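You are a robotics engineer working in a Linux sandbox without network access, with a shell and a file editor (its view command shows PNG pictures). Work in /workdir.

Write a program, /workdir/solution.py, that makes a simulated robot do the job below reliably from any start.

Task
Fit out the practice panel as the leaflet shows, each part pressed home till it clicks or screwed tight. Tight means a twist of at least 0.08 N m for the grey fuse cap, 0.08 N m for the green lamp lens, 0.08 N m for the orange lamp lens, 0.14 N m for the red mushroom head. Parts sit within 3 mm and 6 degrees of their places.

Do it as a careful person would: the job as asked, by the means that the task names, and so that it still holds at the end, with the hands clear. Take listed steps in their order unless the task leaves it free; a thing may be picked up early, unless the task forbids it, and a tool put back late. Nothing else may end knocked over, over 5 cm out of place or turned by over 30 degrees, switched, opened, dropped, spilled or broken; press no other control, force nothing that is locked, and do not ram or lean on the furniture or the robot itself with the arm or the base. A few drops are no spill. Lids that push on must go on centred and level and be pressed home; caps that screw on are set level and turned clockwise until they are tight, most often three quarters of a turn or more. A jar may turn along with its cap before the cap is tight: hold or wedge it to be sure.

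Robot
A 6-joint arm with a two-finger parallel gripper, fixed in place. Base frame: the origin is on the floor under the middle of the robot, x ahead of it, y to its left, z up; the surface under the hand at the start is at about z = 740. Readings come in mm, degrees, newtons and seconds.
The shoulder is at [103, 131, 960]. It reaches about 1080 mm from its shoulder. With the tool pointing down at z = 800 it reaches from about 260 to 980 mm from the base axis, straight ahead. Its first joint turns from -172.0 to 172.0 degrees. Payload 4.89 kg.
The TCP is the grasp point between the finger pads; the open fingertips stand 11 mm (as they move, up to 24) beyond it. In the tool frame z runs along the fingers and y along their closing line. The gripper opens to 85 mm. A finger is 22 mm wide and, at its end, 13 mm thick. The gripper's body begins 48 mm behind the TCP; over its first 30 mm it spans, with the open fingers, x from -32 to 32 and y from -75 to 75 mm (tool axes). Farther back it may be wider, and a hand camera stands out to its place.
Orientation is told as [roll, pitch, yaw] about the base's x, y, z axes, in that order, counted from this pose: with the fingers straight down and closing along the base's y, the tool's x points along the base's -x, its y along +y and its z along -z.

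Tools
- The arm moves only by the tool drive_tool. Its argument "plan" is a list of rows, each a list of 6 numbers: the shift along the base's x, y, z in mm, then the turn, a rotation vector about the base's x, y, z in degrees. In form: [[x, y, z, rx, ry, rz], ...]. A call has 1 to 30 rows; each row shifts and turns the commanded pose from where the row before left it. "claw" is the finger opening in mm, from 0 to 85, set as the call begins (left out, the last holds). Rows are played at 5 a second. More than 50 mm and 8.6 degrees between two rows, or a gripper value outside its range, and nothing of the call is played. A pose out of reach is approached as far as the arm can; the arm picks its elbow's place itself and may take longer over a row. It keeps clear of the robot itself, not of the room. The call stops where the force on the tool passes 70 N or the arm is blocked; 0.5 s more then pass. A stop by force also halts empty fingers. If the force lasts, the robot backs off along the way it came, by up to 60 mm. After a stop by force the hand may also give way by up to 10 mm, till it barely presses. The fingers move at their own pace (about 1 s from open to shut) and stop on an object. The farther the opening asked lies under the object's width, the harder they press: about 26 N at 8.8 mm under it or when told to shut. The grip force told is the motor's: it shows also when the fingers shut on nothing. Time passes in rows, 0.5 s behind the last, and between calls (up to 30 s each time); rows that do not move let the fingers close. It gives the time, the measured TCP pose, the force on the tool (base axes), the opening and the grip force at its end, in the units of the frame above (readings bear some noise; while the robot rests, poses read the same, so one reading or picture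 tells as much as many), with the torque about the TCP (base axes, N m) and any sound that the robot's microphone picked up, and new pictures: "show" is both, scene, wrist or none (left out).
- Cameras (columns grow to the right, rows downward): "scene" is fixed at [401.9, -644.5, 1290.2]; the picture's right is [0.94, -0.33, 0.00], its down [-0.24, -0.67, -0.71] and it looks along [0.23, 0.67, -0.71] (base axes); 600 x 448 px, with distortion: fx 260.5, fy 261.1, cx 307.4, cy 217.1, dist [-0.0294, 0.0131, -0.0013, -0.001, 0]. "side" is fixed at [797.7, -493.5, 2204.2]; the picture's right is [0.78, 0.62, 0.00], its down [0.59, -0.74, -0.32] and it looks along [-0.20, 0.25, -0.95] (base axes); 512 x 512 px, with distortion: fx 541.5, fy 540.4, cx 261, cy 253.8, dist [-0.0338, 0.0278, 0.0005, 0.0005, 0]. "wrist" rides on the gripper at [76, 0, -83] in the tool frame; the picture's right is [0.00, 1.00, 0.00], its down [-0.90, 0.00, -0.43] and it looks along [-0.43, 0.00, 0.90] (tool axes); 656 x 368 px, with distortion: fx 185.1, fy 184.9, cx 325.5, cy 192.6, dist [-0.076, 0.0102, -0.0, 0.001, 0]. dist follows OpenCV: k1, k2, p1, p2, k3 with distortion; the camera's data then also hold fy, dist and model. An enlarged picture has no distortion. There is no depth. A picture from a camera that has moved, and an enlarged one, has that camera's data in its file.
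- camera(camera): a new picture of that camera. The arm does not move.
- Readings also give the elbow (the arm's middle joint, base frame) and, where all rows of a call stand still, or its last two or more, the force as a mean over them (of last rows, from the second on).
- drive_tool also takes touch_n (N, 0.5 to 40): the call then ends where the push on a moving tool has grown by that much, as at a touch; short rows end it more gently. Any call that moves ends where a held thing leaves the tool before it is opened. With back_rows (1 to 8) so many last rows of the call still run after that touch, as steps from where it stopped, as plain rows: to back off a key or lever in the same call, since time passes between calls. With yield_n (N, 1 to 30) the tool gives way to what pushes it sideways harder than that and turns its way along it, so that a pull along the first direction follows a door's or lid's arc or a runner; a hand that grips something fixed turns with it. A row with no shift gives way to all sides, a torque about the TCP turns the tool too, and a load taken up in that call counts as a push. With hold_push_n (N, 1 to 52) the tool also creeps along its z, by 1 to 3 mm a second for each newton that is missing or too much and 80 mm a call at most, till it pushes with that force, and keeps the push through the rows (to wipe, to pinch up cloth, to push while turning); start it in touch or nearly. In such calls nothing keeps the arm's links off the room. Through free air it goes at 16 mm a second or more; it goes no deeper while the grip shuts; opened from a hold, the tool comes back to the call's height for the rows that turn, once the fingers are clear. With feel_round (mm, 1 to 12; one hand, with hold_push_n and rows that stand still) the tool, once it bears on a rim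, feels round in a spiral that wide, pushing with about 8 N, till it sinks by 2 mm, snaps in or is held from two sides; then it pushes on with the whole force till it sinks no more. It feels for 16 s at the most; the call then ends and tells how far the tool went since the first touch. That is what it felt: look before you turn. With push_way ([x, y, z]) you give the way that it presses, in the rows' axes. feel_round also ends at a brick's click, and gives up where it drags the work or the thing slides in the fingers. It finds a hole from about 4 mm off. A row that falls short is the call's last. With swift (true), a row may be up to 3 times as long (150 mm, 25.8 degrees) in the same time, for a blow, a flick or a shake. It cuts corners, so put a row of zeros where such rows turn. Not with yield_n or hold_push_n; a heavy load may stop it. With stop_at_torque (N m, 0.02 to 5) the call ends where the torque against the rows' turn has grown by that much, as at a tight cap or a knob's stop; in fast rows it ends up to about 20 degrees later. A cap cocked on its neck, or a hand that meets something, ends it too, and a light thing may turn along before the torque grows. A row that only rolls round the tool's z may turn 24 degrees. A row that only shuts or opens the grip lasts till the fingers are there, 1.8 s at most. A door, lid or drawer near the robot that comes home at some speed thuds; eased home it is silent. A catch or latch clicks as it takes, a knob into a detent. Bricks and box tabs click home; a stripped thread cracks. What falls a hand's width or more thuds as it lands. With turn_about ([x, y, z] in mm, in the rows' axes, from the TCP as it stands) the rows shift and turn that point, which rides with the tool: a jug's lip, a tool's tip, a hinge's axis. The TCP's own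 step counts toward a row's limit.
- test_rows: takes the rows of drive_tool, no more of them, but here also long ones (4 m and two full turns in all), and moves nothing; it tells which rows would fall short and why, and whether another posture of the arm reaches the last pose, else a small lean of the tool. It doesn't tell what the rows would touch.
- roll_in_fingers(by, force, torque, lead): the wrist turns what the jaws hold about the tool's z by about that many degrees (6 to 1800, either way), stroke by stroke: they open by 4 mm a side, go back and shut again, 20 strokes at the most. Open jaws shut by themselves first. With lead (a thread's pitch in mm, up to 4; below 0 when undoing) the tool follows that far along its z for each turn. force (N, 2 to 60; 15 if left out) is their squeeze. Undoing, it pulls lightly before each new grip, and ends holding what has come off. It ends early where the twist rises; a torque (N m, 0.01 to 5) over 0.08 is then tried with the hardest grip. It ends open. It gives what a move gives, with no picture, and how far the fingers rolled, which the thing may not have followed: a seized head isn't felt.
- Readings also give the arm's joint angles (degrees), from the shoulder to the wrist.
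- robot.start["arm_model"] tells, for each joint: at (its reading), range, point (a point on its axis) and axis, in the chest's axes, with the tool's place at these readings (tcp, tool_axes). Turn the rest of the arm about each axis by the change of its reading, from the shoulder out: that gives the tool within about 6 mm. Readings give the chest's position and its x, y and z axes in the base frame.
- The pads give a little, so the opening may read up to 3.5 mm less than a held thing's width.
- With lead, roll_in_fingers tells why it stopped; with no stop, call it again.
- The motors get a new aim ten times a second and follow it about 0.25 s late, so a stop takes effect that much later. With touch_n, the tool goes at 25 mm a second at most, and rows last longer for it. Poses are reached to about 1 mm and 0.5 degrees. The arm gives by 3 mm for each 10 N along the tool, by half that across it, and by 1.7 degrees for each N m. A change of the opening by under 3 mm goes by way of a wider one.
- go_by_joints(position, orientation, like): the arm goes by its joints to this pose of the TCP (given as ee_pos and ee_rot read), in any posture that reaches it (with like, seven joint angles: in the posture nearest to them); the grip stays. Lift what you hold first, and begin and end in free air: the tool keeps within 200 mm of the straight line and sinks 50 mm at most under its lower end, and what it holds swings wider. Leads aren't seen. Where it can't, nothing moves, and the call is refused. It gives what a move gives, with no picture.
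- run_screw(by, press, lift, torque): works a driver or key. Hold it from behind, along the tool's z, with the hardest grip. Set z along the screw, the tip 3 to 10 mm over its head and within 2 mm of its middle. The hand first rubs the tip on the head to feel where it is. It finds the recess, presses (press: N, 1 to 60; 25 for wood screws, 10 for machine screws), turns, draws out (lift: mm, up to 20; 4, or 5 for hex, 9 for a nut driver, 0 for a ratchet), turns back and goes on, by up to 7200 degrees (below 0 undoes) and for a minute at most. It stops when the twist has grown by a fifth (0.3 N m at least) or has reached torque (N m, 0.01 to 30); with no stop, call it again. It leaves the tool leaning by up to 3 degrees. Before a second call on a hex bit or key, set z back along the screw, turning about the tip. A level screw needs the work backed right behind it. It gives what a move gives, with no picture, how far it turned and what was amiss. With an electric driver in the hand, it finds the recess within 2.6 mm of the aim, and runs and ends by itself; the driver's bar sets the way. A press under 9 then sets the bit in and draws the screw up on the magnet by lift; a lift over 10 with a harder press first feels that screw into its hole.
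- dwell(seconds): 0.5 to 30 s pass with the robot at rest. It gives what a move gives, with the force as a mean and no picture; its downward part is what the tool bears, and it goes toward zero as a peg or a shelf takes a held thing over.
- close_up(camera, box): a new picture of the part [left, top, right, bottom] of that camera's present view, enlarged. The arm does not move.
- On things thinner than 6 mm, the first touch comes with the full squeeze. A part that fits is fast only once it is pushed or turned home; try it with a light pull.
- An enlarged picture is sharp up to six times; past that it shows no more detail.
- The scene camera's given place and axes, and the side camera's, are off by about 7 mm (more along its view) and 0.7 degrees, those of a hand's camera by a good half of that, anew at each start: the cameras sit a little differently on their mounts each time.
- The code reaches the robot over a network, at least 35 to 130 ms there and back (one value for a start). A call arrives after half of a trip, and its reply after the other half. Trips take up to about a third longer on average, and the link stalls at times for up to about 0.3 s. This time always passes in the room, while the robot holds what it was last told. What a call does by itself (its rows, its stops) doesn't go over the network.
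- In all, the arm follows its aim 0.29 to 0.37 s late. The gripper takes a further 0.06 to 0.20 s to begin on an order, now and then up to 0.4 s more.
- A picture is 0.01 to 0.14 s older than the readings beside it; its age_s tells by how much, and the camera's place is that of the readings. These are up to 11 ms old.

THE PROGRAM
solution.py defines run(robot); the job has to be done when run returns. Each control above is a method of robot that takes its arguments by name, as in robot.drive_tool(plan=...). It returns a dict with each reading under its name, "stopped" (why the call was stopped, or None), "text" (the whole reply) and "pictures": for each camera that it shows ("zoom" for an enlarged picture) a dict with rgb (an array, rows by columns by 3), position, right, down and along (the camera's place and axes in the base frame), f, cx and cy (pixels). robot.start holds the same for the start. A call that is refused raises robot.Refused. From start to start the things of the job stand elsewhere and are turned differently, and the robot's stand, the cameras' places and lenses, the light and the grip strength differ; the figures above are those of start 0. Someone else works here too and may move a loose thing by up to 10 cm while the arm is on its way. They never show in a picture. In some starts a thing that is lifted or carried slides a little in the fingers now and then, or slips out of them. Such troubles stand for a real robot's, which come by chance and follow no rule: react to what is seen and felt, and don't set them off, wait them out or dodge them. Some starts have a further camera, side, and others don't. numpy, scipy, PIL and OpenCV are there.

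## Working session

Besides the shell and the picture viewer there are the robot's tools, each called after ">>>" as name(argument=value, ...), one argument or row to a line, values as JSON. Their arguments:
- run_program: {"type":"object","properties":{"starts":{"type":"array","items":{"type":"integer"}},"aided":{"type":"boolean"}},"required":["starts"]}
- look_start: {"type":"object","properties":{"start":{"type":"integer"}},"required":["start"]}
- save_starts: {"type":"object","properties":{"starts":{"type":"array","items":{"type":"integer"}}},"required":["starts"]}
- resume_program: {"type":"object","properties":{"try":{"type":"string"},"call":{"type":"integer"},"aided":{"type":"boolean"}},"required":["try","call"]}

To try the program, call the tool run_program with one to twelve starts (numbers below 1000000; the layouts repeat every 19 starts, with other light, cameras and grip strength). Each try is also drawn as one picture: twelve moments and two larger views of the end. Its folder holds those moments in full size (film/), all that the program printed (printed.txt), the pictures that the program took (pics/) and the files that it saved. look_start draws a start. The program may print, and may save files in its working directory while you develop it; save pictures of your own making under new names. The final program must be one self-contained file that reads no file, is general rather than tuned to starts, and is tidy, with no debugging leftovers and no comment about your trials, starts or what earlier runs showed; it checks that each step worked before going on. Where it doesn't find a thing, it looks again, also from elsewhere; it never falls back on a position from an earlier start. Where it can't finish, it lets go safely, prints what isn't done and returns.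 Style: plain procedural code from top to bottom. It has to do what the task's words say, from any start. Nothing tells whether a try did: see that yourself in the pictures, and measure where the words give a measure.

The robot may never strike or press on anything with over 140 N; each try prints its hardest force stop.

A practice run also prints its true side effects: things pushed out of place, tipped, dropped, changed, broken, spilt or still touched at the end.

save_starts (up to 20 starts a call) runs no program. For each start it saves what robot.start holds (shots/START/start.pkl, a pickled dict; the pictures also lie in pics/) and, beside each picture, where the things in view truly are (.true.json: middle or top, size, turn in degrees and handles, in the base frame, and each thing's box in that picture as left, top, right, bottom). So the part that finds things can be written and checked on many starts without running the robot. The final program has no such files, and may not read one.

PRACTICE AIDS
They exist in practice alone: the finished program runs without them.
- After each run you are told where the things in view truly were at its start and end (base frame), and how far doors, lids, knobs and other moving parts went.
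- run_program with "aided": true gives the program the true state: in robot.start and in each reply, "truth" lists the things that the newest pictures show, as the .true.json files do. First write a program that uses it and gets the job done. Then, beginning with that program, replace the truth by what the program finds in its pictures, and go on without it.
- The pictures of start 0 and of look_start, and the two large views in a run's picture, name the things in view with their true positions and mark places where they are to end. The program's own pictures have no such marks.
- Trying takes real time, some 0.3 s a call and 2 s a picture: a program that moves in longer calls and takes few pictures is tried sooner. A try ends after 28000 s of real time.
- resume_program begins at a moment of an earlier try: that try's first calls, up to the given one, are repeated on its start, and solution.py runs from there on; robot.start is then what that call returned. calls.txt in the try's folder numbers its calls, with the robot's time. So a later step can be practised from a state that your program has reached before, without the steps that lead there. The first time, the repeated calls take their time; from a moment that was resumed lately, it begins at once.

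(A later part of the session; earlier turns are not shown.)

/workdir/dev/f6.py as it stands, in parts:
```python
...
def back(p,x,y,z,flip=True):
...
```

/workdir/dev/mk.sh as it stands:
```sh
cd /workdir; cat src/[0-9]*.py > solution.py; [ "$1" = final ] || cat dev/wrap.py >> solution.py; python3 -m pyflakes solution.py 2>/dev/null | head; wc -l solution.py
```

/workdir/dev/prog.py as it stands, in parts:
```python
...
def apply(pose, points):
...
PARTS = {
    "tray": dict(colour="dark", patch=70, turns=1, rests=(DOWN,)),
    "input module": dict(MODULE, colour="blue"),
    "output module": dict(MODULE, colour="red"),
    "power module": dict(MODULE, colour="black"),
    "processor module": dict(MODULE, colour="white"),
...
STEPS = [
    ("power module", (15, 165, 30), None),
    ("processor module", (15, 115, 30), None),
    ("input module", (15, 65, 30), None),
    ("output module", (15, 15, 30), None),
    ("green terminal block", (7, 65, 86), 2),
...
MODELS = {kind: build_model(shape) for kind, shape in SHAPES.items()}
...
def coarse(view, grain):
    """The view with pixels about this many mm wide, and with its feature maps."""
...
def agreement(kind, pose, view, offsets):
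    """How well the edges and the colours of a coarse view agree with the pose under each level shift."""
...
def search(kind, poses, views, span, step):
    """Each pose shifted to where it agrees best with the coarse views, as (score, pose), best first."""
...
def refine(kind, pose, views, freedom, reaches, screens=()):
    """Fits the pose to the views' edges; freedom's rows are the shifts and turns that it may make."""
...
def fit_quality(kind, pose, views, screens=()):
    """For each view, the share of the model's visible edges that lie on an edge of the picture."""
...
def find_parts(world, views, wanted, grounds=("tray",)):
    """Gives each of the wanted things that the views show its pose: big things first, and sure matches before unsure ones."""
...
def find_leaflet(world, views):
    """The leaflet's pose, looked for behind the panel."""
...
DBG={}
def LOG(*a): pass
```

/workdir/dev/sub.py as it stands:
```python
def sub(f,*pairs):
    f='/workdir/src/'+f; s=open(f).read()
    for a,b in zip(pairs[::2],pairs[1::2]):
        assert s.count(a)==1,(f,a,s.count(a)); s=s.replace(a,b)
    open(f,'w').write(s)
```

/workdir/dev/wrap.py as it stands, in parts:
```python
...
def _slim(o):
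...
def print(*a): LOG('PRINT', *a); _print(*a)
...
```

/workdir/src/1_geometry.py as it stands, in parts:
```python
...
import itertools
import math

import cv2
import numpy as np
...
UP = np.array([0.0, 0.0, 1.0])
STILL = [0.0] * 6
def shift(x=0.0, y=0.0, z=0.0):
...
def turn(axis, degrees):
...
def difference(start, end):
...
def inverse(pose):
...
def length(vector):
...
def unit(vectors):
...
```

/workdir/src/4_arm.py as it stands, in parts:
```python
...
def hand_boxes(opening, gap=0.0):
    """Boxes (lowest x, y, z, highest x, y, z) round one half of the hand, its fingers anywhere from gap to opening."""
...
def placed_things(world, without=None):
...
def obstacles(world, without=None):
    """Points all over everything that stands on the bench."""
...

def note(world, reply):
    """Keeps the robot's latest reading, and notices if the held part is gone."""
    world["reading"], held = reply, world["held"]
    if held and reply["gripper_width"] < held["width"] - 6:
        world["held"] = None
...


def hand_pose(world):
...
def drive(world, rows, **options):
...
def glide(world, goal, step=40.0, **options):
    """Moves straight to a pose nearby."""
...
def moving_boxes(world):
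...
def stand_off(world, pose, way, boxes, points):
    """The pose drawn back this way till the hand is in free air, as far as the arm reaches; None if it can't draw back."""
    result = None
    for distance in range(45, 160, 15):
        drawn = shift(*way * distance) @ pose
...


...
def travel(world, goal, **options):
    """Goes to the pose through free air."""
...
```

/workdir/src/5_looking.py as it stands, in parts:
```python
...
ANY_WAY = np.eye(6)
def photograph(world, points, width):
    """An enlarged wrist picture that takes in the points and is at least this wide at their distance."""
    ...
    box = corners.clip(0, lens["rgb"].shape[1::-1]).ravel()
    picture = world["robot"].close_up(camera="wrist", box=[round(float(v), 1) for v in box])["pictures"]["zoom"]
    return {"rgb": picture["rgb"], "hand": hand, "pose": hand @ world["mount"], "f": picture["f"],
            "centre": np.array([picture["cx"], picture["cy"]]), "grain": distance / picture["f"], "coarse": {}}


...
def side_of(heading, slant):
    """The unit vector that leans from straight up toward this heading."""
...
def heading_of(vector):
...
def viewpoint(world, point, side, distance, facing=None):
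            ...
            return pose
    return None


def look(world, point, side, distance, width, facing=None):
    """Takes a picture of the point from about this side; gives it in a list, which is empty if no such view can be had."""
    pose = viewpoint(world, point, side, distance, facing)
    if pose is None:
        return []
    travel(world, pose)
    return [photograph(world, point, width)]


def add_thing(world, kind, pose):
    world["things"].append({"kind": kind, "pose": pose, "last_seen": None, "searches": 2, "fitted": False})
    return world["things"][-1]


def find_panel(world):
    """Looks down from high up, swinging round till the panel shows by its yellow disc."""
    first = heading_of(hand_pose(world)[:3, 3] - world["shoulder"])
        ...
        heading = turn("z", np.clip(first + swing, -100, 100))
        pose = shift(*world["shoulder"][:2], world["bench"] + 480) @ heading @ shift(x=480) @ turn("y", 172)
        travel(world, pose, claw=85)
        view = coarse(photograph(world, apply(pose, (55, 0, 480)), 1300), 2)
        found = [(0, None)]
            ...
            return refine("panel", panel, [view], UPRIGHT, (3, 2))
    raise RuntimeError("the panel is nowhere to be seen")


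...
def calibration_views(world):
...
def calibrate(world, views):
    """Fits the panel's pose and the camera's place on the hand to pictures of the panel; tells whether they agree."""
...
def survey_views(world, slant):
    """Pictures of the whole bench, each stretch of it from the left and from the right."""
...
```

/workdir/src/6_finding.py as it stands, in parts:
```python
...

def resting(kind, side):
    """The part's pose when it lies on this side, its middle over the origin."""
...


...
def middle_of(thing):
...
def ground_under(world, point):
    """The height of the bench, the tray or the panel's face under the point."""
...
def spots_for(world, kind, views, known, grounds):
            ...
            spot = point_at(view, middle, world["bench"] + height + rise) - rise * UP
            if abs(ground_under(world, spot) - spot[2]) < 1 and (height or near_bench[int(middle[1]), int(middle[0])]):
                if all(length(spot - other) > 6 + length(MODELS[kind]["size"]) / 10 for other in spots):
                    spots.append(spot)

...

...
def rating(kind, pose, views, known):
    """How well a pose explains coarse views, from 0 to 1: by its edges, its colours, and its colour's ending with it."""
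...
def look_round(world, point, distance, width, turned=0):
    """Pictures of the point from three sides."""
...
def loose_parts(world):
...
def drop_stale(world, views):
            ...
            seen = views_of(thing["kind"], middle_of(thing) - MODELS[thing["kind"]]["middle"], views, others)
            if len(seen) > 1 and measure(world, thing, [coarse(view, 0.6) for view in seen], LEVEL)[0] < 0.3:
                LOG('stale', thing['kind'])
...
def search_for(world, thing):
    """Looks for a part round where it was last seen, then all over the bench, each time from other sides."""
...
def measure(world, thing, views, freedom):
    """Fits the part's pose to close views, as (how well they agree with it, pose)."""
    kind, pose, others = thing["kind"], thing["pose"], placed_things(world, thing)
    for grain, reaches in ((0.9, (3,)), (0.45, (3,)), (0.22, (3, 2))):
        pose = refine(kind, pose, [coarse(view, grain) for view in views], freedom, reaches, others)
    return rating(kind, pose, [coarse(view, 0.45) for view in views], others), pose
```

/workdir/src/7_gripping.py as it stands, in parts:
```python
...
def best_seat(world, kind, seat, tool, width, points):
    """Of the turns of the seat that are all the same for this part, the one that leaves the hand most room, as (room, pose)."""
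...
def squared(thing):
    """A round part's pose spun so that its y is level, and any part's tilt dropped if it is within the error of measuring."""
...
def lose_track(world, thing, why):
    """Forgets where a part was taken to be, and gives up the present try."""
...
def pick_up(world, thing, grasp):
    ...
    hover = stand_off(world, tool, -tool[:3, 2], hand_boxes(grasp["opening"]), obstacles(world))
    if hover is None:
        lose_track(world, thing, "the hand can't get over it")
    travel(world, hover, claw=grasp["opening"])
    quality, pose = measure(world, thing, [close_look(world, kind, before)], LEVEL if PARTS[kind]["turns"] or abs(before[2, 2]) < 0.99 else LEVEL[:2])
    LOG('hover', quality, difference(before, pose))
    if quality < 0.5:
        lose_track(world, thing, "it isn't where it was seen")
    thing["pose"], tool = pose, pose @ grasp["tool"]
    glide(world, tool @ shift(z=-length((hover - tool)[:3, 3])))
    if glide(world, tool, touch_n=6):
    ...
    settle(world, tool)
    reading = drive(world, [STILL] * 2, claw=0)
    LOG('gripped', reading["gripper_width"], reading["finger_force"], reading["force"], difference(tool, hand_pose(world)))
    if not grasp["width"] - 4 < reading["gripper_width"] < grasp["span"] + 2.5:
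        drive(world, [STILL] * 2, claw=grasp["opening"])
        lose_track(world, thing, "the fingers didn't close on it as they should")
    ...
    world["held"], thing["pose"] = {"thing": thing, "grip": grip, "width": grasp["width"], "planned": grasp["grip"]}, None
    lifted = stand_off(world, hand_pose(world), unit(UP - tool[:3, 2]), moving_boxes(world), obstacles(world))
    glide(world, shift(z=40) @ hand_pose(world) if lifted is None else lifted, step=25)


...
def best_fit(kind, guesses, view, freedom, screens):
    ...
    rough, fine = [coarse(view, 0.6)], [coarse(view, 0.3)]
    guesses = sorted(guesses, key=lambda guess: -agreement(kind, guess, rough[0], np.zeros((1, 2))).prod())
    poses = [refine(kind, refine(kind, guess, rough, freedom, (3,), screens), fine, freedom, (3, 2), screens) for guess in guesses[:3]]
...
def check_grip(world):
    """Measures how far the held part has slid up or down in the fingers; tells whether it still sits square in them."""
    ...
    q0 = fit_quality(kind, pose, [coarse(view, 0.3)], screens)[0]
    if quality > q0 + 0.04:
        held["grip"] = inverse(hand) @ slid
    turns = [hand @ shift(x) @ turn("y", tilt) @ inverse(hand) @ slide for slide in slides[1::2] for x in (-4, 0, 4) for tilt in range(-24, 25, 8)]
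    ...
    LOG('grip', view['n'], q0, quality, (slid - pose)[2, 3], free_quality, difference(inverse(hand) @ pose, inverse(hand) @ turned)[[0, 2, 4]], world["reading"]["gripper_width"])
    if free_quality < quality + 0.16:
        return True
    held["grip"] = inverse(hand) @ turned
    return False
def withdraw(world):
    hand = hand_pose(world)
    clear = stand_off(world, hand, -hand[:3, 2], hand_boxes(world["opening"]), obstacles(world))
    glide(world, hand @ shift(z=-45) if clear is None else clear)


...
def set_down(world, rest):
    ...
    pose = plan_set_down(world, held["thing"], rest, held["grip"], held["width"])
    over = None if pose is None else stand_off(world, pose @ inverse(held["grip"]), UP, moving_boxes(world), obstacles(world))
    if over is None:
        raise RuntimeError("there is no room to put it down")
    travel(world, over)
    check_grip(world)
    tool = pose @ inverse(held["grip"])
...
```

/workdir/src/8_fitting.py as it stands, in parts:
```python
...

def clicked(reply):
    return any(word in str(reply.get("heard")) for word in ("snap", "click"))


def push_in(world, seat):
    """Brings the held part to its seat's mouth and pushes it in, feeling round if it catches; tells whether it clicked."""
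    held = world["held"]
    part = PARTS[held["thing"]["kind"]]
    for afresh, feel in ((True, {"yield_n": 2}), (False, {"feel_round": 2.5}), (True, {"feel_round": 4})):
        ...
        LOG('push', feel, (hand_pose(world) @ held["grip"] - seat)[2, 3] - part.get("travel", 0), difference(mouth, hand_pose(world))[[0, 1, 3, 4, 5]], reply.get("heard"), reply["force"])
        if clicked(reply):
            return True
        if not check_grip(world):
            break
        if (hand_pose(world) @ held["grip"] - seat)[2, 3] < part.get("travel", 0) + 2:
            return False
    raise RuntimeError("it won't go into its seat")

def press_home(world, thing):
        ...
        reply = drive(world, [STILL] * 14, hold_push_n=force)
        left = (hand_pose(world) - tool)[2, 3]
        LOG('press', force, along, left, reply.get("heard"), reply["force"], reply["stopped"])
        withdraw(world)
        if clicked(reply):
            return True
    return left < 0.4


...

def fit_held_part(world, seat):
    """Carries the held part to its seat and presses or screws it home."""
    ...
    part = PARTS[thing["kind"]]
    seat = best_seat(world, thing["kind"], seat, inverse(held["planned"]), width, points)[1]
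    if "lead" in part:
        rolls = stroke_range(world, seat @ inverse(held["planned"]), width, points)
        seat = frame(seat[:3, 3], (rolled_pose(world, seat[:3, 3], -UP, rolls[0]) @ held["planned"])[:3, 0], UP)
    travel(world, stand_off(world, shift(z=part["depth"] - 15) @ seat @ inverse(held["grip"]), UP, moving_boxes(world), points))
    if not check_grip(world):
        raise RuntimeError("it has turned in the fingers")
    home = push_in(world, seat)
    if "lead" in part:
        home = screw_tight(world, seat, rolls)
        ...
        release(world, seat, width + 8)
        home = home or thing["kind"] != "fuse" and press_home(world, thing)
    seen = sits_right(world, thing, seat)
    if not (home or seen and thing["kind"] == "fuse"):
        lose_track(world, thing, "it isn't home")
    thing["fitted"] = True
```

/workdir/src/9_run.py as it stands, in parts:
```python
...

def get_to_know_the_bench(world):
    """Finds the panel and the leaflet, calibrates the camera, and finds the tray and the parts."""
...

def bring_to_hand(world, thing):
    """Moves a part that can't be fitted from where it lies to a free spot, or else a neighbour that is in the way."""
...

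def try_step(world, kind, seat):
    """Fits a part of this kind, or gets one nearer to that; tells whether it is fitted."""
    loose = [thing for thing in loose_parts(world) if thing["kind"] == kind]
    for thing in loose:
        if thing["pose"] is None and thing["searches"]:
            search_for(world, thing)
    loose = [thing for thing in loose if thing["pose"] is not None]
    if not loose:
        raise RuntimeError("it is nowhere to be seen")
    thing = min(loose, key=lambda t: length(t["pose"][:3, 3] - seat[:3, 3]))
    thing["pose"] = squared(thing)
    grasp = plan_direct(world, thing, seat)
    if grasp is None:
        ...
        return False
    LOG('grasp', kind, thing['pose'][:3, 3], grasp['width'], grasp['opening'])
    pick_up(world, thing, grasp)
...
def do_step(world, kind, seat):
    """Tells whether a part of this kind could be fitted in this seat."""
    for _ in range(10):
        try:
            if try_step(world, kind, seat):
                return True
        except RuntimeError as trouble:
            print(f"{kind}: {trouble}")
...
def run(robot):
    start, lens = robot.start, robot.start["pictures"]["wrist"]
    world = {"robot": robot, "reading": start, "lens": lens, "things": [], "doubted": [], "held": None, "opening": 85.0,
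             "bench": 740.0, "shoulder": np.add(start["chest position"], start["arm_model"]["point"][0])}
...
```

```bash
cd /workdir; cat > /tmp/e.py <<'E'
import sys; sys.path.insert(0,'dev')
from sub import sub
sub('4_arm.py',
'''def note(world, reply):
    """Keeps the robot's latest reading, and notices if the held part is gone."""
    world["reading"], held = reply, world["held"]
''','''def listen(world, reply):
    """Keeps track of whether the last thing heard was a catch taking or a catch letting go."""
    for sound in re.findall("snap|click|pop", str(reply.get("heard"))):
        world["latched"] = sound != "pop"
    return reply


def note(world, reply):
    """Keeps the robot's latest reading, and notices if the held part is gone."""
    world["reading"], held = listen(world, reply), world["held"]
''')
sub('1_geometry.py','import math\n','import math\nimport re\n')
sub('5_looking.py',
'''    picture = world["robot"].close_up(camera="wrist", box=[round(float(v), 1) for v in box])["pictures"]["zoom"]
''','''    picture = listen(world, world["robot"].close_up(camera="wrist", box=[round(float(v), 1) for v in box]))["pictures"]["zoom"]
''',
'''    if pose is None:
        return []
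    travel(world, pose)
    return [photograph(world, point, width)]
''','''    if pose is None:
        return []
    try:
        travel(world, pose)
    except RuntimeError as trouble:
        print(f"A view is left out: {trouble}")
        return []
    return [photograph(world, point, width)]
''')
sub('6_finding.py',
'''            if abs(ground_under(world, spot) - spot[2]) < 1 and (height or near_bench[int(middle[1]), int(middle[0])]):
''','''            on_bench = near_bench[int(middle[1]), int(middle[0])] and length(spot - world["panel"]["pose"][:3, 3]) < WORK_RADIUS
            if abs(ground_under(world, spot) - spot[2]) < 1 and (height or on_bench):
''',
'''def resting(kind, side):''','''WORK_RADIUS = 760.0


def resting(kind, side):''',
'''LEVEL)[0] < 0.3:''','''LEVEL)[0] < 0.35:''',
'''    """Fits the part's pose to close views, as (how well they agree with it, pose)."""
    kind, pose, others = thing["kind"], thing["pose"], placed_things(world, thing)
    for grain, reaches in ((0.9, (3,)), (0.45, (3,)), (0.22, (3, 2))):
        pose = refine(kind, pose, [coarse(view, grain) for view in views], freedom, reaches, others)
    return rating(kind, pose, [coarse(view, 0.45) for view in views], others), pose
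''','''    """Fits the part's pose to close views, also trying it shifted and end for end, as (how well they agree with it, pose)."""
    kind, others = thing["kind"], placed_things(world, thing)
    rough, middling, fine = ([coarse(view, grain) for view in views] for grain in (0.9, 0.45, 0.22))
    turned = [thing["pose"] @ turn("z", yaw) for yaw in ((0, 180) if PARTS[kind]["turns"] == 1 else (0,))]
    fits = []
    for pose in turned + [pose for _, pose in search(kind, turned, rough, 12, 1)]:
        for its_views, reaches in ((rough, (3,)), (middling, (3,)), (fine, (3, 2))):
            pose = refine(kind, pose, its_views, freedom, reaches, others)
        fits.append(((rating(kind, pose, middling, others) + np.mean(fit_quality(kind, pose, middling, others))) / 2, pose))
    return max(fits, key=lambda entry: entry[0])
''')
sub('7_gripping.py',
'''    if quality < 0.5:
        lose_track(world, thing, "it isn't where it was seen")
    thing["pose"], tool = pose, pose @ grasp["tool"]
''','''    if quality < 0.46:
        lose_track(world, thing, "it isn't where it was seen")
    thing["pose"], tool = pose, pose @ grasp["tool"]
    if length(difference(before, pose)) > 8:
        raise RuntimeError("it lies otherwise than it seemed to")
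''',
'''key=lambda guess: -agreement(kind, guess, rough[0], np.zeros((1, 2))).prod())''','''key=lambda guess: -fit_quality(kind, guess, rough, screens)[0])''',
'''    if quality > q0 + 0.04:
''','''    if quality > max(q0 + 0.04, 0.5):
''',
'''    if free_quality < quality + 0.16:
        return True
''','''    if free_quality < max(quality, q0, 0.4) + 0.16 or length(difference(slid, turned)) < 3:
        return True
''')
sub('8_fitting.py',
'''def clicked(reply):
    return any(word in str(reply.get("heard")) for word in ("snap", "click"))


''','',
'''feeling round if it catches; tells whether it clicked."""
    held = world["held"]
''','''feeling round if it catches."""
    held, world["latched"] = world["held"], False
''',
'''        if clicked(reply):
            return True
        if not check_grip(world):
            break
        if (hand_pose(world) @ held["grip"] - seat)[2, 3] < part.get("travel", 0) + 2:
            return False
''','''        if not world["latched"] and not check_grip(world):
            break
        if world["latched"] or (hand_pose(world) @ held["grip"] - seat)[2, 3] < part.get("travel", 0) + 2:
            return
''',
'''    drive(world, [STILL] * 2, claw=0)
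    for force, along in itertools.product((36, 48), PARTS[thing["kind"]].get("along", (0,))):
''','''    drive(world, [STILL] * 2, claw=0)
    heights = {}
    for force, along in itertools.product((36, 46), PARTS[thing["kind"]].get("along", (0,))):
''',
'''        left = (hand_pose(world) - tool)[2, 3]
        LOG('press', force, along, left, reply.get("heard"), reply["force"], reply["stopped"])
        withdraw(world)
        if clicked(reply):
            return True
    return left < 0.4
''','''        heights[along] = (hand_pose(world) - tool)[2, 3]
        LOG('press', force, along, heights[along], reply.get("heard"), reply["force"], reply["stopped"])
        withdraw(world)
        if world["latched"] or heights[along] > 2.5:
            break
    return world["latched"] or max(heights.values()) < 1.3
''',
'''def fit_held_part(world, seat):''','''def find_at_seat(world, thing):
    """Measures from three sides a part that was let go at its seat and isn't home."""
    kind, seat, fits = thing["kind"], thing["pose"], []
    views = look_round(world, middle_of(thing), 210, 100 + length(MODELS[kind]["size"]))
    for z in range(0, PARTS[kind]["depth"] + 6, 3):
        thing["pose"] = shift(z=z) @ seat
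        fits.append(measure(world, thing, views, ANY_WAY) if views else (0, seat))
    quality, thing["pose"] = max(fits, key=lambda entry: entry[0])
    LOG('at seat', quality, difference(seat, thing['pose']))
    if quality < 0.46:
        lose_track(world, thing, "it isn't in its seat")


def fit_held_part(world, seat):''',
'''    seat = best_seat(world, thing["kind"], seat, inverse(held["planned"]), width, points)[1]
''','''    room, seat = best_seat(world, thing["kind"], seat, inverse(held["planned"]), width, points)
    if room < 0:
        raise RuntimeError("there is no room for the hand at its seat")
''',
'''    travel(world, stand_off(world, shift(z=part["depth"] - 15) @ seat @ inverse(held["grip"]), UP, moving_boxes(world), points))
''','''    travel(world, stand_off(world, shift(z=part["depth"] - 15) @ seat @ inverse(held["grip"]), UP, moving_boxes(world), points))
''',
'''    home = push_in(world, seat)
''','''    push_in(world, seat)
''',
'''        home = home or thing["kind"] != "fuse" and press_home(world, thing)
    seen = sits_right(world, thing, seat)
    if not (home or seen and thing["kind"] == "fuse"):
        lose_track(world, thing, "it isn't home")
''','''        home = sits_right(world, thing, seat) if thing["kind"] == "fuse" else world["latched"] or press_home(world, thing)
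    if not home:
        find_at_seat(world, thing)
        raise RuntimeError("it isn't home")
''')
sub('4_arm.py',
'''till the hand is in free air, as far as the arm reaches; None if it can't draw back."""
    result = None
    for distance in range(45, 160, 15):''','''till the hand is in free air, as far as the arm reaches."""
    result = shift(*way * 45) @ pose
    for distance in range(45, 160, 15):''')
sub('7_gripping.py',
'''    if hover is None:
        lose_track(world, thing, "the hand can't get over it")
''','',
'''    lifted = stand_off(world, hand_pose(world), unit(UP - tool[:3, 2]), moving_boxes(world), obstacles(world))
    glide(world, shift(z=40) @ hand_pose(world) if lifted is None else lifted, step=25)
''','''    glide(world, stand_off(world, hand_pose(world), unit(UP - tool[:3, 2]), moving_boxes(world), obstacles(world)), step=25)
''',
'''    clear = stand_off(world, hand, -hand[:3, 2], hand_boxes(world["opening"]), obstacles(world))
    glide(world, hand @ shift(z=-45) if clear is None else clear)
''','''    glide(world, stand_off(world, hand, -hand[:3, 2], hand_boxes(world["opening"]), obstacles(world)))
''',
'''    over = None if pose is None else stand_off(world, pose @ inverse(held["grip"]), UP, moving_boxes(world), obstacles(world))
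    if over is None:
        raise RuntimeError("there is no room to put it down")
    travel(world, over)
''','''    if pose is None:
        raise RuntimeError("there is no room to put it down")
    travel(world, stand_off(world, pose @ inverse(held["grip"]), UP, moving_boxes(world), obstacles(world)))
''')
sub('9_run.py',
'''def try_step(world, kind, seat):
    """Fits a part of this kind, or gets one nearer to that; tells whether it is fitted."""
    loose = [thing for thing in loose_parts(world) if thing["kind"] == kind]
    for thing in loose:
        if thing["pose"] is None and thing["searches"]:
            search_for(world, thing)
    loose = [thing for thing in loose if thing["pose"] is not None]
    if not loose:
        raise RuntimeError("it is nowhere to be seen")
    thing = min(loose, key=lambda t: length(t["pose"][:3, 3] - seat[:3, 3]))
    thing["pose"] = squared(thing)
''','''def nearest_part(world, kind, seat):
    """The loose part of this kind that is nearest to the seat, after looking for any that is lost; None if none is found."""
    loose = [thing for thing in loose_parts(world) if thing["kind"] == kind]
    for thing in loose:
        search_for(world, thing)
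    return min((thing for thing in loose if thing["pose"] is not None), key=lambda t: length((t["pose"] - seat)[:3, 3]), default=None)


def try_to_fit(world, thing, seat):
    """Fits the part, or gets it nearer to that; tells whether it is fitted."""
    thing["pose"] = squared(thing)
''',
'''    LOG('grasp', kind, thing''','''    LOG('grasp', thing['kind'], thing''',
'''    for _ in range(10):
        try:
            if try_step(world, kind, seat):
                return True
''','''    for _ in range(12):
        try:
            thing = nearest_part(world, kind, seat)
            if thing is None:
                print(f"{kind}: it is nowhere to be seen")
                return False
            if try_to_fit(world, thing, seat):
                return True
''')
sub('9_run.py','"held": None, "opening": 85.0,','"held": None, "latched": False, "opening": 85.0,')
E
python3 /tmp/e.py; sh dev/mk.sh; python3 dev/t11.py | head -13; python3 dev/t12.py 016_start4 016_start13
```

```text
1646 solution.py
-12 0.79 [0. 0. 0.] [0.8038348236472891]
-10 0.79 [0.   0.02 0.  ] [0.8055688354927943]
-8 0.79 [0.   0.04 0.  ] [0.805288125856855]
-6 0.79 [0.   0.03 0.  ] [0.804148430689651]
-4 0.88 [0.02 5.75 0.  ] [0.8829685465069476]
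-2 0.88 [0.02 5.75 0.  ] [0.8829171034314439]
0 0.88 [0.02 5.74 0.  ] [0.8825346196844787]
2 0.88 [0.02 5.72 0.  ] [0.8817825339967377]
4 0.89 [0.02 5.74 0.  ] [0.8844786201487408]
6 0.88 [0.02 5.74 0.  ] [0.8825458179338307]
8 0.89 [0.02 5.74 0.  ] [0.8846047231959099]
10 0.89 [0.02 5.75 0.  ] [0.8845085217105705]
12 0.89 [0.02 5.74 0.  ] [0.8845456408792106]
016_start4 power 0.06/0.05 n 0.19/0.19 | proce 0.79/0.79 n 0.79/0.79 | input 0.74/0.73 n 0.74/0.73 | outpu 0.75/0.74 n 0.75/0.74 | green 0.83/0.83 n 0.33/0.35 | orang 0.80/0.78 n 0.36/0.35 | relay 0.65/0.59 n 0.39/0.58 | relay 0.72/0.71 n 0.24/0.26 | relay 0.52/0.62 n 0.56/0.67 | duct  0.87/0.88 n 0.87/0.88 | fuse 0.71/0.73 n 0.71/0.73 | fuse 0.68/0.69 n 0.67/0.68 | fuse  0.78/0.77 n 0.25/0.24 | fuse  0.79/0.79 n 0.22/0.19 | mushr 0.93/0.97 n 0.15/0.14 | orang 0.81/0.86 n 0.12/0.12 | green 0.76/0.79 n 0.59/0.56
016_start13 power 0.69/0.69 n 0.25/0.34 | proce 0.71/0.67 n 0.71/0.67 | input 0.72/0.71 n 0.72/0.71 | outpu 0.75/0.75 n 0.40/0.38 | green 0.84/0.84 n 0.84/0.84 | orang 0.77/0.76 n 0.33/0.33 | relay 0.51/0.67 n 0.51/0.67 | relay 0.70/0.76 n 0.29/0.38 | relay 0.58/0.51 n 0.33/0.33 | duct  0.87/0.86 n 0.87/0.86 | fuse 0.69/0.69 n 0.36/0.41 | fuse 0.65/0.67 n 0.49/0.55 | fuse  0.85/0.87 n 0.68/0.73 | fuse  0.83/0.84 n 0.83/0.85 | mushr 0.93/0.96 n 0.15/0.13 | orang 0.80/0.84 n 0.81/0.84 | green 0.80/0.81 n 0.80/0.81
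```

```bash
cd /workdir; python3 - <<'E'
s=open('src/9_run.py').read()
a=s.index('def get_to_know_the_bench'); b=s.index('def bring_to_hand')
s=s[:a]+'''def locate_panel(world):
    """Finds the panel and calibrates the camera on it, starting afresh if the pictures don't agree."""
    mount = world["mount"]
    for height in (480, 420, 520):
        world["things"], world["mount"] = [], mount
        pose = find_panel(world, height)
        if pose is not None:
            world["panel"] = add_thing(world, "panel", pose)
            world["leaflet"] = add_thing(world, "leaflet", pose @ shift(200))
            q = calibrate(world, calibration_views(world))
            LOG('cal', q, difference(np.eye(4), world['panel']['pose']), difference(np.eye(4), inverse(mount) @ world['mount']))
            if sum(quality > 0.5 for quality in q) >= 4:
                return
    raise RuntimeError("the panel is nowhere to be seen")


def locate_leaflet(world):
    """Finds the leaflet's stand; till then the hand keeps out of the room right behind the panel."""
    panel = world["panel"]["pose"]
    for aside in (180, 140, 220):
        views = look(world, apply(panel, (270, 0, 80)), side_of(heading_of(panel[:3, 0]) + aside, 25), 430, 900, -panel[:3, 0])
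        DBG['over'] = _slim(views)
        pose = find_leaflet(world, views) if views else None
        if pose is not None:
            world["leaflet"]["pose"] = pose
            LOG('leaflet', difference(np.eye(4), inverse(panel) @ pose))
            return


def locate_parts(world):
    """Finds the tray and the parts, and takes the stretch that they lie on as the area to put things down in."""
    wanted = [add_thing(world, kind, None) for kind in ["tray"] + [step[0] for step in STEPS]]
    survey = survey_views(world, 28)
    DBG['survey'] = _slim(survey)
    find_parts(world, survey, wanted)
    LOG('found', [t.get('score') for t in wanted])
    DBG['first'] = [dict(t) for t in world['things']]
    world["area"] = ConvexHull(obstacles(world)[1:, :2]).equations


'''+s[b:]
a=s.index('    get_to_know_the_bench(world)')
s=s[:a]+'''    home, done = hand_pose(world), []
    try:
        locate_panel(world)
        locate_leaflet(world)
        locate_parts(world)
        for kind, place, needs in STEPS:
            done.append((needs is None or done[needs]) and do_step(world, kind, world["panel"]["pose"] @ shift(*place)))
        travel(world, home)
    except RuntimeError as trouble:
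        print(f"Stopped: {trouble}")
    left = [step[0] for step, fitted in itertools.zip_longest(STEPS, done) if not fitted]
    print("Not done: " + ", ".join(left) if left else "All parts are fitted.")
'''
open('src/9_run.py','w').write(s)
import sys; sys.path.insert(0,'dev')
from sub import sub
sub('5_looking.py','''def find_panel(world):
    """Looks down from high up, swinging round till the panel shows by its yellow disc."""''','''def find_panel(world, height):
    """Looks down from this height, swinging round till the panel shows by its yellow disc; None if it doesn't."""''',
'world["bench"] + 480) @ heading','world["bench"] + height) @ heading',
'apply(pose, (55, 0, 480))','apply(pose, (55, 0, height))',
'''    raise RuntimeError("the panel is nowhere to be seen")
''','''    return None
''')
E
sh dev/mk.sh; sed -n '/^def calibration_views/,/^def survey_views/p' src/5_looking.py | head -5; grep -h leaflet runs/01[46]*/log.txt | cut -c1-100
```

```text
1669 solution.py
def calibration_views(world):
    panel = world["panel"]["pose"]
    yaw, views = heading_of(panel[:3, 0]), []
    for y, heading, slant, facing, distance in ((-90, 0, 0, 180, 260), (-90, -90, 32, 90, 210), (-70, 180, 35, 180, 210),
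                                                (70, 0, 20, 180, 210), (90, 180, 25, 270, 170), (90, 90, 32, 320, 210),
44s c27 p9 leaflet [272.96 65.92 1.82 0.00 0.00 2.10]
46s c27 p9 leaflet [190.07 -6.47 1.01 0.00 0.00 -3.09]
45s c27 p9 leaflet [270.03 9.84 -0.21 0.00 0.00 3.54]
51s c30 p10 leaflet [265.93 -124.13 4.93 0.00 0.00 3.25]
43s c27 p9 leaflet [245.21 -23.63 -8.34 0.00 0.00 1.12]
48s c27 p9 leaflet [291.75 63.45 6.33 0.00 0.00 -6.76]
31s c18 p9 leaflet [281.49 17.66 -2.25 0.00 0.00 -6.39]
32s c18 p9 leaflet [260.35 -13.00 2.45 0.00 0.00 4.01]
29s c18 p9 leaflet [262.16 -6.62 7.95 0.00 0.00 -4.75]
26s c16 p8 leaflet [271.21 36.62 1.24 0.00 0.00 -3.11]
28s c16 p8 leaflet [297.56 -11.29 2.10 0.00 0.00 4.19]
30s c18 p9 leaflet [274.62 -42.91 1.16 0.00 0.00 8.46]
```

>>> run_program(
  starts=[14,15,16,17,18,10],
)

```text
start 14: the program ran to its end; ended at 1196 s after 425 calls; force stops 0; side effects: none; picture: runs/019_start14/film.png
truly, at the start (base frame, mm): white fuse middle [497.0, -152.0, 759.0], turned 128.0 degrees; white fuse middle [553.0, -194.0, 759.0], turned 110.0 degrees; black power module middle [485.0, 373.0, 769.0], turned -170.0 degrees; white processor module middle [569.0, 507.0, 769.0], turned -101.0 degrees; blue input module middle [797.0, 310.0, 772.0], turned -31.0 degrees; red output module middle [553.0, 584.0, 772.0], turned 36.0 degrees; green terminal block middle [538.0, -333.0, 752.0], turned 42.0 degrees; orange terminal block middle [596.0, -238.0, 752.0], turned -81.0 degrees; clear relay middle [880.0, -294.0, 760.0], turned -111.0 degrees; clear relay middle [820.0, -48.0, 760.0], turned 80.0 degrees; clear relay middle [804.0, -176.0, 760.0], turned -146.0 degrees; grey fuse cap middle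 [739.0, -45.0, 754.0], turned -19.0 degrees; grey fuse cap middle [805.0, -416.0, 754.0], turned 32.0 degrees; green lamp lens middle [479.0, 82.0, 751.0], turned -89.0 degrees; orange lamp lens middle [466.0, -108.0, 751.0], turned 56.0 degrees; red mushroom head middle [586.0, -418.0, 754.0], turned -178.0 degrees
truly, at the end (base frame, mm): white fuse middle [548.0, 239.0, 789.0], turned -143.0 degrees; white fuse middle [548.0, 175.0, 789.0], turned 141.0 degrees; black power module middle [628.0, 245.0, 799.0], turned -90.0 degrees; white processor module middle [628.0, 195.0, 799.0], turned -90.0 degrees; blue input module middle [628.0, 145.0, 802.0], turned -90.0 degrees; red output module middle [628.0, 95.0, 802.0], turned -90.0 degrees; green terminal block middle [620.0, 145.0, 838.0], turned 89.0 degrees; orange terminal block middle [620.0, 95.0, 838.0], turned -90.0 degrees; clear relay middle [633.0, -70.0, 806.0], turned -90.0 degrees; clear relay middle [633.0, 30.0, 806.0], turned 90.0 degrees; clear relay middle [633.0, -20.0, 806.0], turned 90.0 degrees; grey fuse cap middle [548.0, 240.0, 799.0], turned 76.0 degrees; grey fuse cap middle [548.0, 175.0, 799.0], turned 169.0 degrees; green lamp lens middle [548.0, 95.0, 790.0], turned -32.0 degrees; orange lamp lens middle [548.0, 25.0, 790.0], turned 161.0 degrees; red mushroom head middle [548.0, -65.0, 804.0], turned -65.0 degrees
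All parts are fitted.
real 1435 cpu 110 pics 71

start 15: the program ran to its end; ended at 1223 s after 448 calls; force stops 0; side effects: none; picture: runs/019_start15/film.png
truly, at the start (base frame, mm): white fuse middle [706.0, -222.0, 765.0], turned -45.0 degrees; white fuse middle [468.0, 1.0, 759.0], turned 112.0 degrees; black power module middle [691.0, 387.0, 769.0], turned -49.0 degrees; white processor module middle [779.0, 359.0, 769.0], turned 171.0 degrees; blue input module middle [714.0, 319.0, 772.0], turned -104.0 degrees; red output module middle [566.0, 372.0, 772.0], turned 141.0 degrees; green terminal block middle [697.0, -334.0, 758.0], turned 129.0 degrees; orange terminal block middle [554.0, -241.0, 752.0], turned -70.0 degrees; clear relay middle [813.0, -345.0, 760.0], turned 23.0 degrees; clear relay middle [822.0, -116.0, 760.0], turned -104.0 degrees; clear relay middle [768.0, -128.0, 760.0], turned -159.0 degrees; grey fuse cap middle [461.0, -158.0, 754.0], turned -30.0 degrees; grey fuse cap middle [758.0, -81.0, 754.0], turned 93.0 degrees; green lamp lens middle [664.0, -402.0, 751.0], turned 75.0 degrees; orange lamp lens middle [474.0, -367.0, 751.0], turned -167.0 degrees; red mushroom head middle [537.0, -323.0, 754.0], turned -148.0 degrees
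truly, at the end (base frame, mm): white fuse middle [548.0, 174.0, 789.0], turned -15.0 degrees; white fuse middle [548.0, 240.0, 789.0], turned 143.0 degrees; black power module middle [628.0, 245.0, 799.0], turned -90.0 degrees; white processor module middle [628.0, 195.0, 799.0], turned -90.0 degrees; blue input module middle [628.0, 145.0, 802.0], turned -90.0 degrees; red output module middle [628.0, 95.0, 802.0], turned -90.0 degrees; green terminal block middle [620.0, 145.0, 838.0], turned 90.0 degrees; orange terminal block middle [620.0, 95.0, 838.0], turned -90.0 degrees; clear relay middle [633.0, -70.0, 806.0], turned -90.0 degrees; clear relay middle [633.0, -20.0, 806.0], turned -90.0 degrees; clear relay middle [633.0, 30.0, 806.0], turned -90.0 degrees; grey fuse cap middle [548.0, 175.0, 799.0], turned 102.0 degrees; grey fuse cap middle [548.0, 240.0, 799.0], turned -158.0 degrees; green lamp lens middle [548.0, 95.0, 790.0], turned -174.0 degrees; orange lamp lens middle [548.0, 25.0, 790.0], turned -37.0 degrees; red mushroom head middle [548.0, -65.0, 804.0], turned -40.0 degrees
All parts are fitted.
real 1537 cpu 119 pics 73

start 16: the program ran to its end; ended at 1472 s after 547 calls; force stops 0; side effects: none; picture: runs/019_start16/film.png
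truly, at the start (base frame, mm): white fuse middle [819.0, 7.0, 759.0], turned -34.0 degrees; white fuse middle [906.0, -76.0, 759.0], turned 163.0 degrees; black power module middle [629.0, 470.0, 769.0], turned 67.0 degrees; white processor module middle [735.0, 645.0, 769.0], turned -71.0 degrees; blue input module middle [710.0, 513.0, 772.0], turned -7.0 degrees; red output module middle [830.0, 344.0, 772.0], turned -82.0 degrees; green terminal block middle [797.0, 228.0, 752.0], turned 143.0 degrees; orange terminal block middle [546.0, -201.0, 752.0], turned 115.0 degrees; clear relay middle [528.0, -68.0, 760.0], turned 86.0 degrees; clear relay middle [865.0, 131.0, 760.0], turned -47.0 degrees; clear relay middle [647.0, -169.0, 760.0], turned -136.0 degrees; grey fuse cap middle [694.0, -317.0, 754.0], turned 70.0 degrees; grey fuse cap middle [815.0, 80.0, 754.0], turned -97.0 degrees; green lamp lens middle [590.0, -285.0, 751.0], turned 144.0 degrees; orange lamp lens middle [636.0, -118.0, 751.0], turned -12.0 degrees; red mushroom head middle [883.0, -134.0, 754.0], turned -1.0 degrees
truly, at the end (base frame, mm): white fuse middle [598.0, 341.0, 789.0], turned -4.0 degrees; white fuse middle [598.0, 275.0, 789.0], turned 176.0 degrees; black power module middle [678.0, 345.0, 799.0], turned -90.0 degrees; white processor module middle [678.0, 295.0, 799.0], turned -90.0 degrees; blue input module middle [678.0, 245.0, 802.0], turned -90.0 degrees; red output module middle [678.0, 195.0, 802.0], turned -90.0 degrees; green terminal block middle [670.0, 245.0, 838.0], turned 90.0 degrees; orange terminal block middle [670.0, 195.0, 838.0], turned -90.0 degrees; clear relay middle [683.0, 80.0, 806.0], turned 90.0 degrees; clear relay middle [683.0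, 130.0, 806.0], turned -91.0 degrees; clear relay middle [683.0, 30.0, 806.0], turned 90.0 degrees; grey fuse cap middle [598.0, 275.0, 799.0], turned -145.0 degrees; grey fuse cap middle [598.0, 340.0, 799.0], turned 9.0 degrees; green lamp lens middle [598.0, 195.0, 790.0], turned -111.0 degrees; orange lamp lens middle [598.0, 125.0, 790.0], turned 105.0 degrees; red mushroom head middle [598.0, 35.0, 804.0], turned 88.0 degrees
processor module: it slipped out of the fingers
processor module: it isn't where it was seen
processor module: it slipped out of the fingers
processor module: it lies otherwise than it seemed to
input module: it lies otherwise than it seemed to
All parts are fitted.
real 1665 cpu 150 pics 95

start 17: the program ran to its end; ended at 1229 s after 436 calls; force stops 0; side effects: none; picture: runs/019_start17/film.png
truly, at the start (base frame, mm): white fuse middle [488.0, -255.0, 759.0], turned 126.0 degrees; white fuse middle [835.0, -367.0, 759.0], turned -94.0 degrees; black power module middle [569.0, 511.0, 769.0], turned 98.0 degrees; white processor module middle [719.0, 316.0, 769.0], turned -24.0 degrees; blue input module middle [565.0, 382.0, 772.0], turned -9.0 degrees; red output module middle [541.0, 307.0, 772.0], turned 93.0 degrees; green terminal block middle [532.0, -447.0, 752.0], turned -15.0 degrees; orange terminal block middle [764.0, 49.0, 752.0], turned -44.0 degrees; clear relay middle [763.0, -85.0, 760.0], turned -178.0 degrees; clear relay middle [613.0, -525.0, 760.0], turned -139.0 degrees; clear relay middle [564.0, -234.0, 760.0], turned -122.0 degrees; grey fuse cap middle [859.0, -309.0, 754.0], turned -112.0 degrees; grey fuse cap middle [787.0, -189.0, 754.0], turned 154.0 degrees; green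 lamp lens middle [488.0, -209.0, 751.0], turned 8.0 degrees; orange lamp lens middle [523.0, -330.0, 751.0], turned 68.0 degrees; red mushroom head middle [580.0, -368.0, 754.0], turned -83.0 degrees
truly, at the end (base frame, mm): white fuse middle [548.0, 189.0, 789.0], turned 171.0 degrees; white fuse middle [548.0, 124.0, 789.0], turned -64.0 degrees; black power module middle [628.0, 195.0, 799.0], turned -90.0 degrees; white processor module middle [628.0, 145.0, 799.0], turned -90.0 degrees; blue input module middle [628.0, 95.0, 802.0], turned -90.0 degrees; red output module middle [628.0, 45.0, 802.0], turned -90.0 degrees; green terminal block middle [620.0, 95.0, 838.0], turned -90.0 degrees; orange terminal block middle [620.0, 45.0, 838.0], turned -90.0 degrees; clear relay middle [633.0, -20.0, 806.0], turned 90.0 degrees; clear relay middle [633.0, -120.0, 806.0], turned -89.0 degrees; clear relay middle [633.0, -70.0, 806.0], turned -90.0 degrees; grey fuse cap middle [548.0, 125.0, 799.0], turned 7.0 degrees; grey fuse cap middle [548.0, 190.0, 799.0], turned -84.0 degrees; green lamp lens middle [548.0, 45.0, 790.0], turned 134.0 degrees; orange lamp lens middle [548.0, -25.0, 790.0], turned -178.0 degrees; red mushroom head middle [548.0, -115.0, 804.0], turned 20.0 degrees
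processor module: it isn't where it was seen
All parts are fitted.
real 1548 cpu 121 pics 75

start 18: the program ran to its end; ended at 1327 s after 464 calls; force stops 0; side effects: none; picture: runs/019_start18/film.png
truly, at the start (base frame, mm): white fuse middle [547.0, -360.0, 759.0], turned -172.0 degrees; white fuse middle [461.0, -23.0, 759.0], turned -106.0 degrees; black power module middle [611.0, 430.0, 769.0], turned 141.0 degrees; white processor module middle [815.0, 478.0, 769.0], turned 9.0 degrees; blue input module middle [745.0, 539.0, 772.0], turned 17.0 degrees; red output module middle [833.0, 89.0, 772.0], turned 154.0 degrees; green terminal block middle [822.0, -1.0, 752.0], turned -126.0 degrees; orange terminal block middle [697.0, -381.0, 752.0], turned 75.0 degrees; clear relay middle [529.0, -176.0, 760.0], turned -119.0 degrees; clear relay middle [485.0, -351.0, 760.0], turned 3.0 degrees; clear relay middle [898.0, -201.0, 760.0], turned -67.0 degrees; grey fuse cap middle [588.0, -200.0, 754.0], turned 38.0 degrees; grey fuse cap middle [789.0, -84.0, 754.0], turned -39.0 degrees; green lamp lens middle [518.0, -116.0, 751.0], turned -137.0 degrees; orange lamp lens middle [581.0, -137.0, 751.0], turned 108.0 degrees; red mushroom head middle [544.0, -278.0, 754.0], turned -138.0 degrees
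truly, at the end (base frame, mm): white fuse middle [548.0, 225.0, 789.0], turned -111.0 degrees; white fuse middle [548.0, 290.0, 789.0], turned -60.0 degrees; black power module middle [628.0, 295.0, 799.0], turned -90.0 degrees; white processor module middle [628.0, 245.0, 799.0], turned -90.0 degrees; blue input module middle [628.0, 195.0, 802.0], turned -90.0 degrees; red output module middle [628.0, 145.0, 802.0], turned -90.0 degrees; green terminal block middle [620.0, 195.0, 838.0], turned -90.0 degrees; orange terminal block middle [620.0, 145.0, 838.0], turned -90.0 degrees; clear relay middle [633.0, 80.0, 806.0], turned -90.0 degrees; clear relay middle [633.0, -20.0, 806.0], turned -90.0 degrees; clear relay middle [633.0, 30.0, 806.0], turned -89.0 degrees; grey fuse cap middle [548.0, 225.0, 799.0], turned 170.0 degrees; grey fuse cap middle [548.0, 290.0, 799.0], turned 80.0 degrees; green lamp lens middle [548.0, 145.0, 790.0], turned 10.0 degrees; orange lamp lens middle [548.0, 75.0, 790.0], turned -142.0 degrees; red mushroom head middle [548.0, -15.0, 804.0], turned -25.0 degrees
duct cover: it won't go into its seat
All parts are fitted.
real 1637 cpu 126 pics 79

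start 10: the program ran to its end; ended at 1248 s after 440 calls; force stops 0; side effects: none; picture: runs/019_start10/film.png
truly, at the start (base frame, mm): white fuse middle [786.0, -72.0, 759.0], turned 91.0 degrees; white fuse middle [487.0, -117.0, 759.0], turned -97.0 degrees; black power module middle [734.0, 325.0, 769.0], turned -98.0 degrees; white processor module middle [759.0, 112.0, 769.0], turned -149.0 degrees; blue input module middle [488.0, 516.0, 772.0], turned 30.0 degrees; red output module middle [697.0, 412.0, 772.0], turned 50.0 degrees; green terminal block middle [805.0, -156.0, 752.0], turned -21.0 degrees; orange terminal block middle [761.0, -264.0, 752.0], turned -1.0 degrees; clear relay middle [499.0, -161.0, 760.0], turned 155.0 degrees; clear relay middle [553.0, -371.0, 760.0], turned 18.0 degrees; clear relay middle [774.0, 24.0, 760.0], turned -55.0 degrees; grey fuse cap middle [696.0, -4.0, 754.0], turned -17.0 degrees; grey fuse cap middle [426.0, -163.0, 754.0], turned 10.0 degrees; green lamp lens middle [891.0, -240.0, 751.0], turned 47.0 degrees; orange lamp lens middle [648.0, -331.0, 751.0], turned 87.0 degrees; red mushroom head middle [440.0, -107.0, 754.0], turned 78.0 degrees
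truly, at the end (base frame, mm): white fuse middle [498.0, 225.0, 789.0], turned 121.0 degrees; white fuse middle [498.0, 290.0, 789.0], turned -50.0 degrees; black power module middle [578.0, 295.0, 799.0], turned -90.0 degrees; white processor module middle [578.0, 245.0, 799.0], turned -90.0 degrees; blue input module middle [578.0, 195.0, 802.0], turned -90.0 degrees; red output module middle [578.0, 145.0, 802.0], turned -90.0 degrees; green terminal block middle [570.0, 195.0, 838.0], turned 90.0 degrees; orange terminal block middle [570.0, 145.0, 838.0], turned 90.0 degrees; clear relay middle [583.0, 30.0, 806.0], turned 90.0 degrees; clear relay middle [583.0, -20.0, 806.0], turned -90.0 degrees; clear relay middle [584.0, 80.0, 806.0], turned -90.0 degrees; grey fuse cap middle [498.0, 290.0, 799.0], turned 85.0 degrees; grey fuse cap middle [498.0, 225.0, 799.0], turned 164.0 degrees; green lamp lens middle [498.0, 145.0, 790.0], turned 131.0 degrees; orange lamp lens middle [498.0, 75.0, 790.0], turned -138.0 degrees; red mushroom head middle [498.0, -15.0, 804.0], turned -140.0 degrees
processor module: it isn't where it was seen
All parts are fitted.
real 1556 cpu 120 pics 76
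```

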